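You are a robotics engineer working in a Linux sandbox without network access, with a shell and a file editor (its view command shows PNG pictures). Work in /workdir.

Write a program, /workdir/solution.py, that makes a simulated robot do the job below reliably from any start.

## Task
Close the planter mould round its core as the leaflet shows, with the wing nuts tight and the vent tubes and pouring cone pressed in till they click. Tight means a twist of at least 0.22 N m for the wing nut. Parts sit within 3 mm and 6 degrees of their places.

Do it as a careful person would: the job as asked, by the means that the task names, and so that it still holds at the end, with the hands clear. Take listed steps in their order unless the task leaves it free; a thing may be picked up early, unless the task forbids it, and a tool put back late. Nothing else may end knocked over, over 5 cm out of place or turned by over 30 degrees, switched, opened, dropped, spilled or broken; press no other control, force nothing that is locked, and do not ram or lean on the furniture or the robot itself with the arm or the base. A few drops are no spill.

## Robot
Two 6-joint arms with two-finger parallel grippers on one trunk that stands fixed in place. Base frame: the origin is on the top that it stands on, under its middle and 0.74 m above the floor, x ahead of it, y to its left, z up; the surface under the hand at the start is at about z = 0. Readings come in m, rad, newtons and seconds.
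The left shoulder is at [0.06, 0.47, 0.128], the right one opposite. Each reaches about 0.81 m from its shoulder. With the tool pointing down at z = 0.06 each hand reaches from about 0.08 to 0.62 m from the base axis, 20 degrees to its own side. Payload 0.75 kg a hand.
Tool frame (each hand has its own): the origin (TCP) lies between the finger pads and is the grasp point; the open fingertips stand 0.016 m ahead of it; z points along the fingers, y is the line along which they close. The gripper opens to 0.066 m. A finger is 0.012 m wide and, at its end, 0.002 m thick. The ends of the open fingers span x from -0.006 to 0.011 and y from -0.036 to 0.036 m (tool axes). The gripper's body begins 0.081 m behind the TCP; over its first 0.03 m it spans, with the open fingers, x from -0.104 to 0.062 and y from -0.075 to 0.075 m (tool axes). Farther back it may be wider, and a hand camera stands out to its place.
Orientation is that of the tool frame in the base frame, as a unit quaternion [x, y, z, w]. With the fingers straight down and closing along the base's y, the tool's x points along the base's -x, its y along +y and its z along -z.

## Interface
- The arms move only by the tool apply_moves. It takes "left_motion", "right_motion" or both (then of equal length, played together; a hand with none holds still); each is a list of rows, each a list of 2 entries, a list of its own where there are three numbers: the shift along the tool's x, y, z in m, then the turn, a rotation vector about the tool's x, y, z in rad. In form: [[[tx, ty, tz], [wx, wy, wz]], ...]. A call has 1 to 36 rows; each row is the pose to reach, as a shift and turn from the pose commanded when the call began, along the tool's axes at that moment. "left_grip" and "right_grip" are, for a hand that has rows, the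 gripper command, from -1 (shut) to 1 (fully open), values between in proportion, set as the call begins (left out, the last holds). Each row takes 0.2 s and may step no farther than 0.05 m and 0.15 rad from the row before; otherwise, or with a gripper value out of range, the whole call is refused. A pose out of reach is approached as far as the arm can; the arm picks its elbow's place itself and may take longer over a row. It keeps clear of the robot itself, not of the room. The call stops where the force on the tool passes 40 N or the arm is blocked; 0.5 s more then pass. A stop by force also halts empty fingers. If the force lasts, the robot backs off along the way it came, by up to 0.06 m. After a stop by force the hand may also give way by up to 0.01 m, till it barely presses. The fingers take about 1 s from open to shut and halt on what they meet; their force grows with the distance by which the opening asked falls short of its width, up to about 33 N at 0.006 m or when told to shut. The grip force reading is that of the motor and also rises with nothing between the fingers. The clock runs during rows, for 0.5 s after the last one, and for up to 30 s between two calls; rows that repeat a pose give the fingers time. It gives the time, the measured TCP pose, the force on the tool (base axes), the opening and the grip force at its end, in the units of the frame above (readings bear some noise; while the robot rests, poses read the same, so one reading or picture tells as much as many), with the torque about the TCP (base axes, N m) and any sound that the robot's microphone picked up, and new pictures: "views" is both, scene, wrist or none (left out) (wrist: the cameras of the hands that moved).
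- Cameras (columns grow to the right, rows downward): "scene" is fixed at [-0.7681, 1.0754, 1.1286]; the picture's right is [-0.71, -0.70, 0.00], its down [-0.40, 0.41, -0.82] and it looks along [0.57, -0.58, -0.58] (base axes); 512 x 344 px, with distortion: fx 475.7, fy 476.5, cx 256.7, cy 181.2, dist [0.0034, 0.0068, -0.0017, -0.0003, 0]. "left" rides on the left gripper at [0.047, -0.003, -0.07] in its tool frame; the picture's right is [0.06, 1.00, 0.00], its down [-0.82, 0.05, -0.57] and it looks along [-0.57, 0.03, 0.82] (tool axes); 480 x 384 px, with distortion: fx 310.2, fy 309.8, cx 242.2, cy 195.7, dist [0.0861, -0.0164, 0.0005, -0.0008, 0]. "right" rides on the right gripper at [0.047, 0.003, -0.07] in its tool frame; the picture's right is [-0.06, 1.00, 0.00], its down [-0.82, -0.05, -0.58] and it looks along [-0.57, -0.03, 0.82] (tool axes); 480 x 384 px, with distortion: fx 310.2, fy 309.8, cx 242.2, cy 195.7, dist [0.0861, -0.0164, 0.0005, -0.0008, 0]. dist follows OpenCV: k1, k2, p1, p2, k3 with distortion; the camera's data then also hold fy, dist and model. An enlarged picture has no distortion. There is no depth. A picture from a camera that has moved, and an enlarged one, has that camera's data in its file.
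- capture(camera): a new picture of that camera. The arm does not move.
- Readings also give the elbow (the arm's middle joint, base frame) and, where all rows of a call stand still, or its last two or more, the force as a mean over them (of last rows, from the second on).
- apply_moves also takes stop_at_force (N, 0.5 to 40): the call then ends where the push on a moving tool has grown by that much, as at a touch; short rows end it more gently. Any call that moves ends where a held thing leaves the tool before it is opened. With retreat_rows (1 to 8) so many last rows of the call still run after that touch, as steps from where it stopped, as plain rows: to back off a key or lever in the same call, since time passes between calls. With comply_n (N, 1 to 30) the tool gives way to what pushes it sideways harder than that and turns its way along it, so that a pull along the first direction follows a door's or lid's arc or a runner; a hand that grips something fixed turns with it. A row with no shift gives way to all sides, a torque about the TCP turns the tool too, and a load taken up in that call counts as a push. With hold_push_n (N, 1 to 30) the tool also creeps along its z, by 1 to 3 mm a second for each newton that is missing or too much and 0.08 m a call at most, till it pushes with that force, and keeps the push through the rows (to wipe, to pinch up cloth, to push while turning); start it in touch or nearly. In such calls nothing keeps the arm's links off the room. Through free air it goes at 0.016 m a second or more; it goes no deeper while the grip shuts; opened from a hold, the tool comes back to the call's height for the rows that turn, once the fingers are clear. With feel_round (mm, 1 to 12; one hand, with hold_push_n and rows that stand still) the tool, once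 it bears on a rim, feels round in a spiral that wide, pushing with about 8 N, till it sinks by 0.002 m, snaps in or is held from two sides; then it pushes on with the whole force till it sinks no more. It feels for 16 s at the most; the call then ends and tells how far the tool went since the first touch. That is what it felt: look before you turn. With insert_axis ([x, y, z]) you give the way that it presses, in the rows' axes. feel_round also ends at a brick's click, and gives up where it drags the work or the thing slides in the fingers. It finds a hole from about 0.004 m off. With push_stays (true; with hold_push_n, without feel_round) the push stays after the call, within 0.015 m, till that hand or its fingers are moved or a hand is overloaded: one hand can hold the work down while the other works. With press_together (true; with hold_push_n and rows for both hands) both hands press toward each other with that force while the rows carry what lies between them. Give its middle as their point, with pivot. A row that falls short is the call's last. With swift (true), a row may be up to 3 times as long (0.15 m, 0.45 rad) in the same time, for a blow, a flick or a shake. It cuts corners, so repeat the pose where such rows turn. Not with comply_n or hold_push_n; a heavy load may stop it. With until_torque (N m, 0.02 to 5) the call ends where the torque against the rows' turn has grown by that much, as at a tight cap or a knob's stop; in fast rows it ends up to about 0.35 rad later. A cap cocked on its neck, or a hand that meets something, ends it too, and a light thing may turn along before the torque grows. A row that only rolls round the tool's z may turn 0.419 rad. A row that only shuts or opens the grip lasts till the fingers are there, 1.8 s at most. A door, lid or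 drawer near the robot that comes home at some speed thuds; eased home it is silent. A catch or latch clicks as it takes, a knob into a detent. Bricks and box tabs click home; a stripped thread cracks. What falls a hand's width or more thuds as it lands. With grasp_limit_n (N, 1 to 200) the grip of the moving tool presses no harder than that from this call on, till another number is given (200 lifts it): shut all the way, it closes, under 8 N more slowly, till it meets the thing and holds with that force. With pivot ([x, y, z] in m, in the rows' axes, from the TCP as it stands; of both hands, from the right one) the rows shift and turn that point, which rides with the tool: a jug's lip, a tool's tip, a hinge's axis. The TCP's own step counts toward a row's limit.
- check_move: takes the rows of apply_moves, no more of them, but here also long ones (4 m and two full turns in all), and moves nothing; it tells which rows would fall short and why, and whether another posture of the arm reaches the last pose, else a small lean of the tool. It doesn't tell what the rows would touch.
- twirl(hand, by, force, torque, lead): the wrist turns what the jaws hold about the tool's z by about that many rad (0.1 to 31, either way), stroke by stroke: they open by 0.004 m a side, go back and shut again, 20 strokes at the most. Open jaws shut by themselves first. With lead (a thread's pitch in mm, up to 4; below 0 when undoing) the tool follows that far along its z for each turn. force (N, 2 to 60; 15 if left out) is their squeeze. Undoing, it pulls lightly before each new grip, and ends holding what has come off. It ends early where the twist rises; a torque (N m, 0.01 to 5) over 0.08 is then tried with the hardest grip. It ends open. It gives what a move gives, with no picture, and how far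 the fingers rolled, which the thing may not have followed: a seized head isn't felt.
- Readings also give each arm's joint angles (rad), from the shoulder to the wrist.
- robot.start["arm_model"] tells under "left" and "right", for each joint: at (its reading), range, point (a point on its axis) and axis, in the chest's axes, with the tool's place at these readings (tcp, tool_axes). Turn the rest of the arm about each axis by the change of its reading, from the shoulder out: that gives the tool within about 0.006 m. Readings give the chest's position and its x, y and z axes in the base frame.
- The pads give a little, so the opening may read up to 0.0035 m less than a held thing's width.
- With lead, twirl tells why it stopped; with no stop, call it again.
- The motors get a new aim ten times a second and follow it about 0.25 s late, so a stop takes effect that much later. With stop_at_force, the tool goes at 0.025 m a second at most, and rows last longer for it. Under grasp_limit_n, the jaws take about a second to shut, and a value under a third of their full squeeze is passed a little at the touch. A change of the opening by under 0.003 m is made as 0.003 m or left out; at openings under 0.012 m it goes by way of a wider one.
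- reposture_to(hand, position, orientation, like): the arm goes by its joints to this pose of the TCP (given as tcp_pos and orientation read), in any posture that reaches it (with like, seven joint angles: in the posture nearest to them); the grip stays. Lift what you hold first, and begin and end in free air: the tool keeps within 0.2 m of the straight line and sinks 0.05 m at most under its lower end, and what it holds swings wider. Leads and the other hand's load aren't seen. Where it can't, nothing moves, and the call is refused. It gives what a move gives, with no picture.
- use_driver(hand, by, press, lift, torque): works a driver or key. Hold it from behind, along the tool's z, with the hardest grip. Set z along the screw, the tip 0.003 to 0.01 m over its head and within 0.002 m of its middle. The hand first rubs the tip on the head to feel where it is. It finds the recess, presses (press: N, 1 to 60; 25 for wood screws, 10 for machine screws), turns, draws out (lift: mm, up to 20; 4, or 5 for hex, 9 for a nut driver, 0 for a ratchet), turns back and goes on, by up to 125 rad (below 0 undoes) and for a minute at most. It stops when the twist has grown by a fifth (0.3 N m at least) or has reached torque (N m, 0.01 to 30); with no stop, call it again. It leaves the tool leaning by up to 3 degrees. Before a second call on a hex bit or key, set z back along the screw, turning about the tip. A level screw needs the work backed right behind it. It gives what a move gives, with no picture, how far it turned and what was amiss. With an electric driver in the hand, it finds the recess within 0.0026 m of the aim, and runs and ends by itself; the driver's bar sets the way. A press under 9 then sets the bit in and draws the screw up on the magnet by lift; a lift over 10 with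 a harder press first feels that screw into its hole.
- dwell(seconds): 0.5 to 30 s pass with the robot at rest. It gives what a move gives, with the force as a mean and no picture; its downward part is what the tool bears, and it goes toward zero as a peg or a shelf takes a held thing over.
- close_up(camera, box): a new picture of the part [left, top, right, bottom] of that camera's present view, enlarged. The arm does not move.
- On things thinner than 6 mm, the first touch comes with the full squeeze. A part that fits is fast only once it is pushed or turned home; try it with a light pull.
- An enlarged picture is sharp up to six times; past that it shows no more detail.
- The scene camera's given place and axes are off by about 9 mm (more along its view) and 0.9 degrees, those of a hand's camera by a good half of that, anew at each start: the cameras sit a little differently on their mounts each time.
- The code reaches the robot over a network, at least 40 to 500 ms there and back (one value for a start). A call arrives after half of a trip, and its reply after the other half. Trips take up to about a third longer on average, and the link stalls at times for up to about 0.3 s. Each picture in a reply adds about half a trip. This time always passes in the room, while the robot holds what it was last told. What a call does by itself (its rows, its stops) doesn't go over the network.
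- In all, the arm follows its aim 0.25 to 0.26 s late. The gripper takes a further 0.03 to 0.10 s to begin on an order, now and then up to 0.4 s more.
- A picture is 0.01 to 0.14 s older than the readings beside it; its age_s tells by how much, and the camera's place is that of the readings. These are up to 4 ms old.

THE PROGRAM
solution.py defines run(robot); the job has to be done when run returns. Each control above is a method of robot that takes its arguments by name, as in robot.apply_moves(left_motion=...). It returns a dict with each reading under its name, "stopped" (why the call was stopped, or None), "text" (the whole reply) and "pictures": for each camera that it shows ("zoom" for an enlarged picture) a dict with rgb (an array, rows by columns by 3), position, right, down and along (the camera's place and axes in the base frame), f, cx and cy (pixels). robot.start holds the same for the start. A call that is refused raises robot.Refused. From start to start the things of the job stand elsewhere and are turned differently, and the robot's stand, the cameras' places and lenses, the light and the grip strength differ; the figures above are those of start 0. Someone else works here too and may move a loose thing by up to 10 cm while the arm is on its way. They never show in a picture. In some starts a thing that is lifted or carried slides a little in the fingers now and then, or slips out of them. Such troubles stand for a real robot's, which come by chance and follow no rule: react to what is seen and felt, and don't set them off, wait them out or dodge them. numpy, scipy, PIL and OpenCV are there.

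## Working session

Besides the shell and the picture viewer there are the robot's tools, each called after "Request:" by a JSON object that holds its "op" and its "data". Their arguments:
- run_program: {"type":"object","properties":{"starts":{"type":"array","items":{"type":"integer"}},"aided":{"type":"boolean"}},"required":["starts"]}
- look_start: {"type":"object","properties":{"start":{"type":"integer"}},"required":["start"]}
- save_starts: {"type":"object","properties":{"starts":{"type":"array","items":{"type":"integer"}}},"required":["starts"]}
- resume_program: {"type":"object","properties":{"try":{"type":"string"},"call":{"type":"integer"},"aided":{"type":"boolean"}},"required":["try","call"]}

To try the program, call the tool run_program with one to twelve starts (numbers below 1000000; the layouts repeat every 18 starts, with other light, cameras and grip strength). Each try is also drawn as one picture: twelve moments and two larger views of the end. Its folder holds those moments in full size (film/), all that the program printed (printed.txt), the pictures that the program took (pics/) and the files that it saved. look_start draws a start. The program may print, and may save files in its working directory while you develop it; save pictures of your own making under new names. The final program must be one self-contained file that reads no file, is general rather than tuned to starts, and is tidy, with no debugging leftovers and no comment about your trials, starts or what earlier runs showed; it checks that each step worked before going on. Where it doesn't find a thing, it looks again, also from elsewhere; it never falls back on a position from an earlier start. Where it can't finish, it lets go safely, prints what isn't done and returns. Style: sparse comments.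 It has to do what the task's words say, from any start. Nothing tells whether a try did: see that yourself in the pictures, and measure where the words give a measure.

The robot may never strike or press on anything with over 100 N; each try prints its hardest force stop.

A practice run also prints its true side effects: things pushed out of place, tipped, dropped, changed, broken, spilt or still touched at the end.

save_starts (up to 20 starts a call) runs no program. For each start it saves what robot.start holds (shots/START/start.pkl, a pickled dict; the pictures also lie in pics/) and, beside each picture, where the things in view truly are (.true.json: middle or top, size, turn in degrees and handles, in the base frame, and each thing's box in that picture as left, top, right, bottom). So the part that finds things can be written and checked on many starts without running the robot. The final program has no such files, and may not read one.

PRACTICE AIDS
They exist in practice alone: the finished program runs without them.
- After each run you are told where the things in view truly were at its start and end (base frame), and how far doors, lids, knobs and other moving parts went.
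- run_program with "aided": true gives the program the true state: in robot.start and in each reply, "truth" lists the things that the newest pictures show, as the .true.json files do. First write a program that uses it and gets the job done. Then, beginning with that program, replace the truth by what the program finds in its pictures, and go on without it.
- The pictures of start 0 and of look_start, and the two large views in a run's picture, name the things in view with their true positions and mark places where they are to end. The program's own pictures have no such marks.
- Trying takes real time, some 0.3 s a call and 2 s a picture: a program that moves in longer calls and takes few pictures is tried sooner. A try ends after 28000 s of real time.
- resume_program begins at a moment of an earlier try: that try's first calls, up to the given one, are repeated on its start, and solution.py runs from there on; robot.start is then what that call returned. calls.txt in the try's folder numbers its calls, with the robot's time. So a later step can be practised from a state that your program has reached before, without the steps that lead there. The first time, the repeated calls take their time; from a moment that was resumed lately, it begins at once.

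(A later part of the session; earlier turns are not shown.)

```bash
cd /workdir; cat src/f_plan.py src/i_start.py src/e_fit.py
```

```text
# ---------------------------------------------------------------- clearance and routes

FINGER_POINTS, BODY_POINTS = surface(FINGERS[0], 0.008), surface(BODY, 0.015)


def hand_points(opening, load=None):
    """The hand and what it holds, in the tool's frame."""
    one = FINGER_POINTS + [0, opening / 2, 0]
    return np.concatenate([one, one * [1, -1, 1], BODY_POINTS] + ([] if load is None else [load]))


class Map:
    """Heights of what stands on the table, grown by several margins."""

    CELL, CORNER, SHAPE = 0.002, np.array([-0.3, -0.9]), (600, 900)
    MARGINS = np.float32([0, 2, 4, 6, 8, 12, 18, 26]) * np.float32(MM)

    def __init__(self, meshes):
        tri = np.concatenate([apply(T, m.V)[m.F[m.N @ T[2, :3] > 0.02]] for m, T in meshes])
        tri = tri[np.argsort(tri[:, :, 2].max(1))]
        cells = np.round(16 * (tri[:, :, 1::-1] - self.CORNER[::-1]) / self.CELL).astype(np.int32)
        height = np.full(self.SHAPE, -1, np.float32)
        for corners, z in zip(cells, tri[:, :, 2].max(1).tolist()):
            cv2.fillConvexPoly(height, corners, z, cv2.LINE_8, 4)
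        layers = []
        for margin in self.MARGINS:
            r = int(round(margin / self.CELL))
            layers.append(cv2.dilate(height, (np.hypot(*np.mgrid[-r:r + 1, -r:r + 1]) < r + 0.45).astype(np.uint8)))
        self.layers = np.stack(layers, -1)

    def gaps(self, P):
        """Each point's distance from the things on the table; below 0 inside them."""
        cell = np.clip(np.round((P[..., :2] - self.CORNER) / self.CELL).astype(int), 0, np.array(self.SHAPE) - 1)
        above = P[..., 2:].astype(np.float32) - self.layers[cell[..., 0], cell[..., 1]]
        return np.minimum(above, self.MARGINS).max(-1)

    def clearance(self, arm, q, points, table=0.0):
        """For each posture in q. `table` is added to the height over the table top."""
        out = []
        for chunk in np.array_split(q, len(q) // 60 + 1):
            elbow, wrist, T = arm.chain(chunk)
            P = placed(T, points)
            forearm = wrist[:, None] + np.linspace(0, 1, 12)[:, None] * (elbow - wrist)[:, None] - 0.04 * EZ
            gap = np.minimum(self.gaps(P).min(1), self.gaps(forearm).min(1))
            out.append(np.minimum(gap, P[..., 2].min(1) + table))
        return np.concatenate(out)


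def line(arm, start, end, step=0.015):
    """Postures along a straight line between two poses of the tool, without the first."""
    move = untwist(inv(start) @ end)
    n = int(max(norm(move[:3]) / step, norm(move[3:]) / 0.1)) + 1
    return arm.ik(np.array([start @ twist(move * k / n) for k in range(1, n + 1)]))


def duration(path):
    return sum(abs((b - a) * [1.5, 1.5, 1.5, 1, 1, 1]).max() for a, b in zip(path, path[1:]))


def route(arm, goal, obstacles, points):
    """Postures that lead to a goal, rising at both ends and between them as far as needed, and their clearance."""
    def raised(q, heights):
        out = [arm.ik(shift(z=h) @ arm.fk(q)) for h in heights]
        return [(0, q)] + [(h, p) for h, p in zip(heights, out) if arm.ease(p) > min(0, arm.ease(q)) - 0.005
                           and abs(p - q).max() < 1.5]

    def upright(q, h):
        return list(line(arm, arm.fk(q), shift(z=h) @ arm.fk(q), 0.04)) if h else []

    start, chance, options = arm.q, np.random.default_rng(0), []
    ends = [raised(q, (0.03, 0.06, 0.1, 0.15, 0.22)) for q in (start, goal)]
    ample = min([0.02] + [obstacles.clearance(arm, np.array([q for _, q in end]), points).max() - MM for end in ends])
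    for up, a in ends[0]:
        for down, b in ends[1]:
            half = (a + b) / 2
            detours = half - [0, 0.2, 0, 0, 0, 0] + chance.normal(size=(240 // len(ends[0]) // len(ends[1]), 6)) * 0.35
            for middle in [m for _, m in raised(half, (0.07, 0.15, 0.25))] + [half - [0, 0.4, 0, 0, 0, 0], *detours]:
                options.append((duration([start, a, middle, b, goal]), up, down, [a, middle, b]))
    best = None
    for _, up, down, via in sorted(options, key=lambda o: o[0]):
        q = np.concatenate([np.linspace(a, b, int(duration([a, b]) / 0.06) + 2) for a, b in zip(via, via[1:])])
        floor = min(0, arm.ease(via[0]), arm.ease(via[2])) - 0.1
        within = arm.ease(q).min() > floor and arm.slack(via[1]) > 0.04
        gap = obstacles.clearance(arm, q[::4], points).min() if within else -1
        if best is None or gap > best[0] + MM:
            gap = min(gap, obstacles.clearance(arm, q, points).min())
            if best is None or gap > best[0] + MM:
                best = gap, upright(start, up) + via[1:2] + upright(goal, down)[::-1] + [goal]
            if gap > ample:
                break
    return best[1], best[0]


BACK = shift(z=-0.055)
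RELAY = 3           # the cost of putting a part down on its way


def cheapest(options, surcharge):
    """Of (cost, ...) tuples, the one that is cheapest with its surcharge; None if none is finite."""
    best = None
    for option in sorted((o for o in options if o[0] < np.inf), key=lambda o: o[0])[:400]:
        if best and option[0] >= best[0]:
            break
        cost = option[0] + surcharge(*option[1:])
        if cost < (best[0] if best else np.inf):
            best = (cost,) + option[1:]
    return best


class Planner:
    """Chooses the arm, the grip and the end pose for bringing a part from one place to another."""

    def __init__(self, arms, kind, obstacles, shelf=()):
        self.arms, self.kind, self.obstacles, self.shelf = arms, kind, obstacles, list(shelf)

    @staticmethod
    def strain(arm, tools):
        ease = np.min([arm.ease(arm.ik(T)) for T in tools], 0)
        return np.where(ease > 0.02, 6 * np.maximum(0, 0.3 - ease), np.inf)

    def room(self, arm, grip, pose):
        """A cost for how near the open hand comes to other things."""
        q = arm.ik(pose @ grip.pose @ np.array([np.eye(4), BACK]))
        gap = self.obstacles.clearance(arm, q, hand_points(grip.opening), table=0.02).min()
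        return max(0, 9 - gap / MM) ** 2 / 10 if gap > 0.0005 else np.inf

    def at_rest(self, arm, grip, poses):
        """The cost of taking the part, or of putting it down, at each of the poses."""
        T = poses @ grip.pose
        dip, low = grip.dip(T), (T[:, 2, :3] @ grip.bulk.T).min(1) + T[:, 2, 3]
        ok = (low > 0.004) & (dip < 0.004) & (T[:, 2, 2] < 0.1)
        cost = 2 * (1 + T[:, 2, 2]) + 2 * abs(T[:, 2, 1]) + 400 * dip + 200 * np.maximum(0, 0.012 - low)
        cost[~ok], T = np.inf, T[ok]
        if ok.any():
            cost[ok] += self.strain(arm, [T, T @ BACK, shift(z=0.06) @ T])
        return cost

    def take(self, arm, grip, pose):
        cost = self.at_rest(arm, grip, pose[None])[0]
        return cost + self.room(arm, grip, pose) if cost < np.inf else cost

    def takes(self, pose, failed=()):
        options = [(self.take(arm, grip, pose) + 2 * failed.count(grip), arm, grip)
                   for arm in self.arms for grip in self.kind.grips]
        return sorted((o for o in options if o[0] < np.inf), key=lambda o: o[0])

    def end(self, arm, grip, goals, rise, near=None):
        """The cheapest of the goals for this grip, to be come at from `rise` above."""
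        T = goals @ grip.pose
        costs = grip.cost + self.strain(arm, [T, shift(z=rise / 2) @ T, shift(z=rise) @ T, T @ BACK])
        if near is not None:
            costs = costs + 0.1 * abs(arm.ik(T) - near).max(1)
        return cheapest(zip(costs, goals), lambda goal: self.room(arm, grip, goal))

    def direct(self, takes, pose, goals, rise):
        ends = {}

        def surcharge(arm, grip):
            ends[arm, grip] = self.end(arm, grip, goals, rise, arm.ik(pose @ grip.pose))
            return ends[arm, grip][0] - grip.cost if ends[arm, grip] else np.inf

        best = cheapest([(c + grip.cost, arm, grip) for c, arm, grip in takes], surcharge)
        return best and best + (ends[best[1:]][1],)

    def spots(self, stands):
        """Poses at which the part could be put down, and a cost for each."""
        grid = np.mgrid[0.12:0.53:0.035, -0.42:0.45:0.035].reshape(2, -1).T
        grid = grid[self.obstacles.gaps(np.c_[grid, np.zeros(len(grid))]) > 0.025]
        ground = np.array([flat(x, y, yaw * DEG) for x, y in grid for yaw in range(0, 360, 30)])
        poses = np.concatenate([ground @ rest for _, rest in stands])
        gap = self.obstacles.gaps(placed(poses, self.kind.points[::len(self.kind.points) // 30]) * [1, 1, 0]).min(1)
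        costs = np.repeat([cost for cost, _ in stands], len(ground)) + 100 * (0.026 - gap)
        return np.array(list(poses[gap > 0.01]) + self.shelf), np.r_[costs[gap > 0.01], [0.5] * len(self.shelf)]

    def relay(self, takes, goals, rise):
        """A spot from which the part can be taken in a better way, if need be after one more such stop."""
        spots, stop = self.spots(self.kind.stands)
        if not (takes and len(spots)):
            return None
        stop += 0.5 * norm(spots[:, :2, 3] - goals[0, :2, 3], axis=1)
        hands = [(arm, grip) for arm in self.arms for grip in self.kind.grips]
        at = np.array([self.at_rest(*hand, spots) for hand in hands])
        ends = [row.min() + hand[1].cost < np.inf and self.end(*hand, goals, rise) for hand, row in zip(hands, at)]
        ends = np.array([end[0] if end else np.inf for end in ends])
        onward = np.minimum(ends, RELAY + (at + stop + (at + ends[:, None]).min(0)).min(1))
        first = np.array([c + 2 * (grip.cost == np.inf) + at[hands.index((arm, grip))] for c, arm, grip in takes])
        second = at + onward[:, None]
        options = [(first[i, k] + stop[k] + second[j, k], takes[i][1:], hands[j], spots[k])
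                   for k, (i, j) in enumerate(zip(first.argmin(0), second.argmin(0)))]
        best = cheapest(options, lambda a, b, spot: self.room(*a, spot) + self.room(*b, spot))
        return best and (best[0] + RELAY, *best[1], best[3])
# ---------------------------------------------------------------- getting to know the table

def places(lo, hi):
    grid = np.mgrid[lo[0]:hi[0]:0.03, lo[1]:hi[1]:0.03].reshape(2, -1).T
    grid = np.c_[grid, np.full(len(grid), 0.03)]
    return grid[Map(STAND).gaps(grid) > 0]


TABLE = (0.0, -0.58), (0.66, 0.63)
LID_TOP = 0.116
FLOORS = 0, 0.019, LID_TOP      # the table, the plate or a block, the lid


def cover(height):
    """What the arms keep above until they know what stands on the table."""
    return [(prism(box(500, 800), 0, height, ANY), shift(0.3))]


class Bench(Hands):
    def calibrate_fingers(self, cal, arm):
        poses = [self.gaze(arm, np.array([0.3, arm.shoulder[1] / 2, 0]), 0.42, yaw * DEG, 15 * DEG)
                 for yaw in range(0, 360, 30)]
        q = self.usable(arm, poses, self.map())
        self.travel(arm, arm.fk(min(q, key=lambda p: duration([arm.q, p]))), OPEN)
        arm.gain = table_gain(self.robot.capture(camera=arm.side)["pictures"][arm.side]["rgb"])
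        shots = [self.shoot(arm)]
        for opening in (0.04, 0.018):
            arm.set_fingers(opening)
            shots.append(self.shoot(arm))
        cal.add_fingers(shots, (8 * MM, 3 * MM, 1 * MM, 0.4 * MM))
        return shots

    def landmark(self, thing, shot, guess, error):
        spread = np.array([1, 1, 1, 0.25, 0.25, 0.25]) * error / MM
        return Fit(thing.kind.mesh, guess, [shot], frame(thing.centre()), spread, error, self.around(thing))

    def calibrate_on_plate(self, cal, shot):
        plate, centre = self.plate, self.plate.pose[:2, 3]
        guesses = [plate.pose]
        if sum(s.arm is shot.arm for s, t in cal.sightings if t) < 3:
            found = Search([shot], centre - 0.15, centre + 0.15).find(PLATE, 1, [], 0)
            guesses += [PLATE.nearest(f.pose, plate.pose) for f in found]
        fit = max((self.landmark(plate, shot, guess, 12 * MM) for guess in guesses), key=lambda f: f.quality)
        fit = self.landmark(plate, shot, fit.pose, 6 * MM)
        self.note("cal", shot, fit, cal)
        if fit.quality > 0.6:
            cal.add(shot, plate, fit)
            cal.solve()

    def calibrate_on_all(self, cal, shots, error):
        for thing in self.things:
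            for shot in seeing(shots, thing.centre(), 0.9):
                fit = self.landmark(thing, shot, thing.pose, error)
                cal.sightings.pop((shot, thing), None)
                if fit.quality > 0.6 and fit.seen > 60:
                    cal.add(shot, thing, fit)
        cal.solve()
        self.note("calibrated", cal)

    def first_sight(self, kind, shots):
        """The thing's pose in the first picture that shows it well; the cameras do not agree yet."""
        for shot in shots:
            for fit in Search([shot]).find(kind, 1, [], 0):
                self.note("first", kind, fit)
                if fit.quality > 0.6:
                    return fit.pose
        raise Trouble("the %s was not found" % kind.name)

    def place_leaflet(self, guess, shots):
        """The leaflet's stand is only to be kept clear of, by a wider margin where it was seen poorly."""
        shots = [s for s in shots if s.view.inside(s.pixels(apply(guess, LEAFLET.points[::50]))).mean() > 0.1]
        fit = shots and Fit(LEAFLET.mesh, guess, shots, frame(guess[:3, 3]), (15, 15, 1, 0.2, 0.5, 3), 15 * MM)
        pose, margin = (fit.pose, 0.011) if fit and fit.support > 0.5 and fit.seen > 250 else (guess, 0.02)
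        self.note("leaflet", margin, U(pose), fit and (round(fit.support, 2), fit.seen))
        self.leaflet = [(LEAFLET.mesh, shift(x, y) @ pose) for x in (-margin, 0) for y in (-margin, margin)]

    def missing(self, kind):
        return kind.count - sum(t.kind is kind for t in self.things)

    def add_found(self, kind, search, enough=ENOUGH, fallen=False):
        """Where a thing was sought in vain before, it takes more to believe in one."""
        count = self.missing(kind)
        fits = search.find(kind, count, self.meshes() + STAND + self.leaflet, 4, fallen) if count else []
        for fit in fits:
            fit.support -= 0.06 * sum(t.kind is kind and norm(t.centre() - fit.centre) < 0.015 for t in self.missed)
        fits.sort(key=lambda f: -f.support)
        self.note("found", kind, fits)
        self.things += [Thing(kind, kind.settled(fit.pose, fit.pose)) for fit in fits[:count] if fit.support > enough]

    def take_stock(self, kinds, shots, fallen=False):
        """Finds all things of these kinds, and takes more pictures for as long as some are missing."""
        for attempt in range(3):
            if attempt:
                shots += self.survey(places(*TABLE), 0.38, 4, shots)
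            search = Search(shots)
            for kind in kinds:
                if kind is CLIP:
                    self.clips_in_sockets(shots)
                self.add_found(kind, search, ENOUGH - 0.05 * attempt, fallen or attempt > 0)
            if not any(self.missing(kind) for kind in kinds):
                break

    def clips_in_sockets(self, shots):
        for holder in [t for t in self.things if t.kind is CLIP_BLOCK]:
            sockets = apply(holder.pose, np.outer([-78, -26, 26, 78], EX) * MM)[:, :2]
            search = Search(shots, sockets.min(0) - 0.01, sockets.max(0) + 0.01)
            search.within &= norm(search.ground[:, :, None] - sockets, axis=3).min(2) < 0.009
            self.add_found(CLIP, search, 0.3)

    def look_for(self, kind):
        """Looks where a thing was last seen, also on top of other things, and then all over the table."""
        if kind in self.last_seen:
            centre = self.last_seen.pop(kind)[:2]
            shots = self.survey(places(centre - 0.13, centre + 0.13), 0.32, 3)
            for floor in FLOORS:
                self.add_found(kind, Search(shots, centre - 0.2, centre + 0.2, floor), 0.52, True)
        if self.missing(kind):
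            shots = self.survey(places(*TABLE), 0.42, 10)
            for floor in FLOORS:
                self.add_found(kind, Search(shots, floor=floor), 0.5, True)
        if self.missing(kind):
            self.take_stock([kind], shots, True)

    def get_ready(self):
        cal = Calibration(self.arms)
        self.fixtures = cover(130)
        for arm in self.arms:
            self.park(arm)
        scene = Shot(None, self.robot.capture(camera="scene")["pictures"]["scene"])
        self.fixtures = cover(260)
        hands = [shot for arm in self.arms[::-1] for shot in self.calibrate_fingers(cal, arm)]
        shots = self.survey(places(*TABLE), 0.42, 10)
        plate, leaflet = (self.first_sight(kind, [scene] + shots) for kind in (PLATE, LEAFLET))
        self.plate = Thing(PLATE, plate)
        self.things = [self.plate]
        self.fixtures = cover(130) + [(LEAFLET.mesh, shift(-0.02, y) @ leaflet) for y in (-0.02, 0.02)]
        close = []
        for arm in self.arms[::-1]:
            for _ in self.tour(arm, self.varied_views(arm, apply(self.plate.pose, [0, 0, 0.04]), 5)):
                close.append(self.shoot(arm, self.plate.points(), 0.015))
                self.calibrate_on_plate(cal, close[-1])
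        cal.add_fingers(hands, [0.6 * MM])
        self.calibrate_on_all(cal, shots + close, 6 * MM)
        self.place_leaflet(frame(self.plate.pose[:3, 3] - plate[:3, 3]) @ leaflet, shots + close)
        self.take_stock([LID, QUARTER, CORE], shots)
        for error in (8 * MM, 4 * MM):
            self.calibrate_on_all(cal, shots + close, error)
        self.take_stock([VENT_BLOCK, CLIP_BLOCK, CLIP, TUBE, CONE, NUT], shots)
        self.fixtures = self.leaflet
        self.note("stock", shots)
# ---------------------------------------------------------------- fitting models to pictures

class Shot:
    """A picture of a wrist camera with the joint readings it was taken at, or of the scene camera."""

    def __init__(self, arm, pic):
        self.arm, self.view = arm, View(pic, arm.gain if arm else table_gain(pic["rgb"]))
        self.given = camera_frame(pic)
        if arm:
            self.gap, self.read = arm.gap, arm.ik(self.given @ inv(arm.nominal))

    def fingers(self):
        return [(fingers(self.gap), inv(self.arm.mount))] if self.arm else []

    def tool(self):
        return self.arm.fk(self.read + self.arm.offset)

    def camera(self):
        return self.tool() @ self.arm.mount if self.arm else self.given

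    def pixels(self, P):
        return self.view.project(apply(inv(self.camera()), P))


class Fit:
    """The pose near a guess at which a mesh's edges lie on the pictures' edges.

    The guess is good to `spread` (shift in mm, turn in degrees) in the frame `axes`;
    `error` is how far off an edge may be at first; `around` lists what, besides the fingers, can hide the mesh.
    """

    def __init__(self, mesh, guess, shots, axes, spread, error, around=(), count=220):
        cameras = [inv(shot.camera()) for shot in shots]
        scale = [shot.view.f / norm(apply(C @ guess, mesh.V.mean(0))) for shot, C in zip(shots, cameras)]
        others = [[] if around is None else shot.fingers() + [(m, C @ T) for m, T in around]
                  for shot, C in zip(shots, cameras)]
        weight = 1 / (np.array(spread) * np.repeat([MM, DEG], 3))
        pose = guess
        for _ in range(6):
            sigmas = [max(1.3, error * s) for s in scale]
            self.edges = [Edges(shot.view, mesh, C @ pose, Stage([(mesh, C @ pose)] + hiding), 2.5 * sigma + 1, count)
                          for shot, C, hiding, sigma in zip(shots, cameras, others, sigmas)]
            for share in (1, 0.85, 0.7, 0.6):
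                terms = [e.equations(C @ pose, max(1.3, share * sigma))
                         for e, C, sigma in zip(self.edges, cameras, sigmas)]
                self.information, g = (sum(t) for t in zip(*terms))
                J = weight[:, None] * adjoint(inv(axes) @ pose)
                r = weight * untwist(inv(axes) @ pose @ inv(guess) @ axes)
                pose = pose @ twist(np.linalg.solve(self.information + J.T @ J, g - J.T @ r))
            if max(sigmas) < 2.5:
                break
            error *= 0.42
        self.pose, self.seen = pose, sum(e.weight.sum() for e in self.edges)
        self.quality = sum(e.sure @ e.weight for e in self.edges) / (self.seen + 3)
        self.support = sum(e.strength @ e.weight for e in self.edges) / (self.seen + 3)


def root(information, shift_floor, turn_floor):
    """Whitening matrix for a fit's error, with a floor under its precision."""
    covariance = inv(information + 1e-3 * np.eye(6)) + np.diag(np.repeat([shift_floor, turn_floor], 3) ** 2)
    return np.linalg.cholesky(inv(covariance)).T


class Calibration:
    """Finds the arms' joint offsets and camera mounts from views of the fingers and of things on the table."""

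    SPREAD = np.tile(np.r_[[2 * DEG] * 6, 4 * MM, 4 * MM, 8 * MM, [0.6 * DEG] * 3], 2)

    def __init__(self, arms):
        self.arms, self.x, self.sightings = arms, np.zeros(24), {}

    def add(self, shot, thing, fit):
        floor = (0.2 * MM, 0.06 * DEG) if thing else (0.3 * MM, 0.3 * DEG)
        self.sightings[shot, thing] = inv(fit.pose) @ shot.camera(), root(fit.information, *floor)

    def add_fingers(self, shots, errors):
        for error in errors:
            for shot in shots:
                tool = shot.tool()
                self.add(shot, None, Fit(fingers(shot.gap), tool, [shot], tool, (6, 6, 12, 1, 1, 1), error, None, 120))
            self.solve()

    def residuals(self, x, origins):
        for arm, own in zip(self.arms, x[:24].reshape(2, 12)):
            arm.offset, arm.mount = own[:6], arm.nominal @ twist(own[6:])
        for (thing, origin), own in zip(origins.items(), x[24:].reshape(-1, 3)):
            thing.pose = origin @ flat(*own)
        cameras = {shot: inv(shot.camera()) for shot in {shot for shot, _ in self.sightings}}
        return np.array([W @ untwist(T @ (cameras[shot] @ thing.pose if thing else inv(shot.arm.mount)))
                         for (shot, thing), (T, W) in self.sightings.items()])

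    def solve(self):
        before = [arm.offset.copy() for arm in self.arms]
        origins = {t: flat(*t.pose[:2, 3], heading(t.pose[:, 0])) for _, t in self.sightings if t}
        x = np.r_[self.x, np.zeros(3 * len(origins))]
        spread = np.r_[self.SPREAD, [0.1, 0.1, 0.5] * len(origins)]
        for _ in range(4):
            r = self.residuals(x, origins)
            J = np.stack([self.residuals(x + 1e-6 * e, origins) - r for e in np.eye(len(x))], -1) * 1e6
            w = 1 / (1 + (r ** 2).sum(1) / (20 + 3 * np.median((r ** 2).sum(1))))
            H = np.einsum("nij,nik,n->jk", J, J, w) + np.diag(spread ** -2)
            x = x - np.linalg.solve(H, np.einsum("nij,ni,n->j", J, r, w) + x / spread ** 2)
        self.x, self.misfit = x[:24], norm(self.residuals(x, origins), axis=1)
        for arm, old in zip(self.arms, before):
            arm.q = arm.q + arm.offset - old
            arm.tool = arm.fk(arm.q)
```

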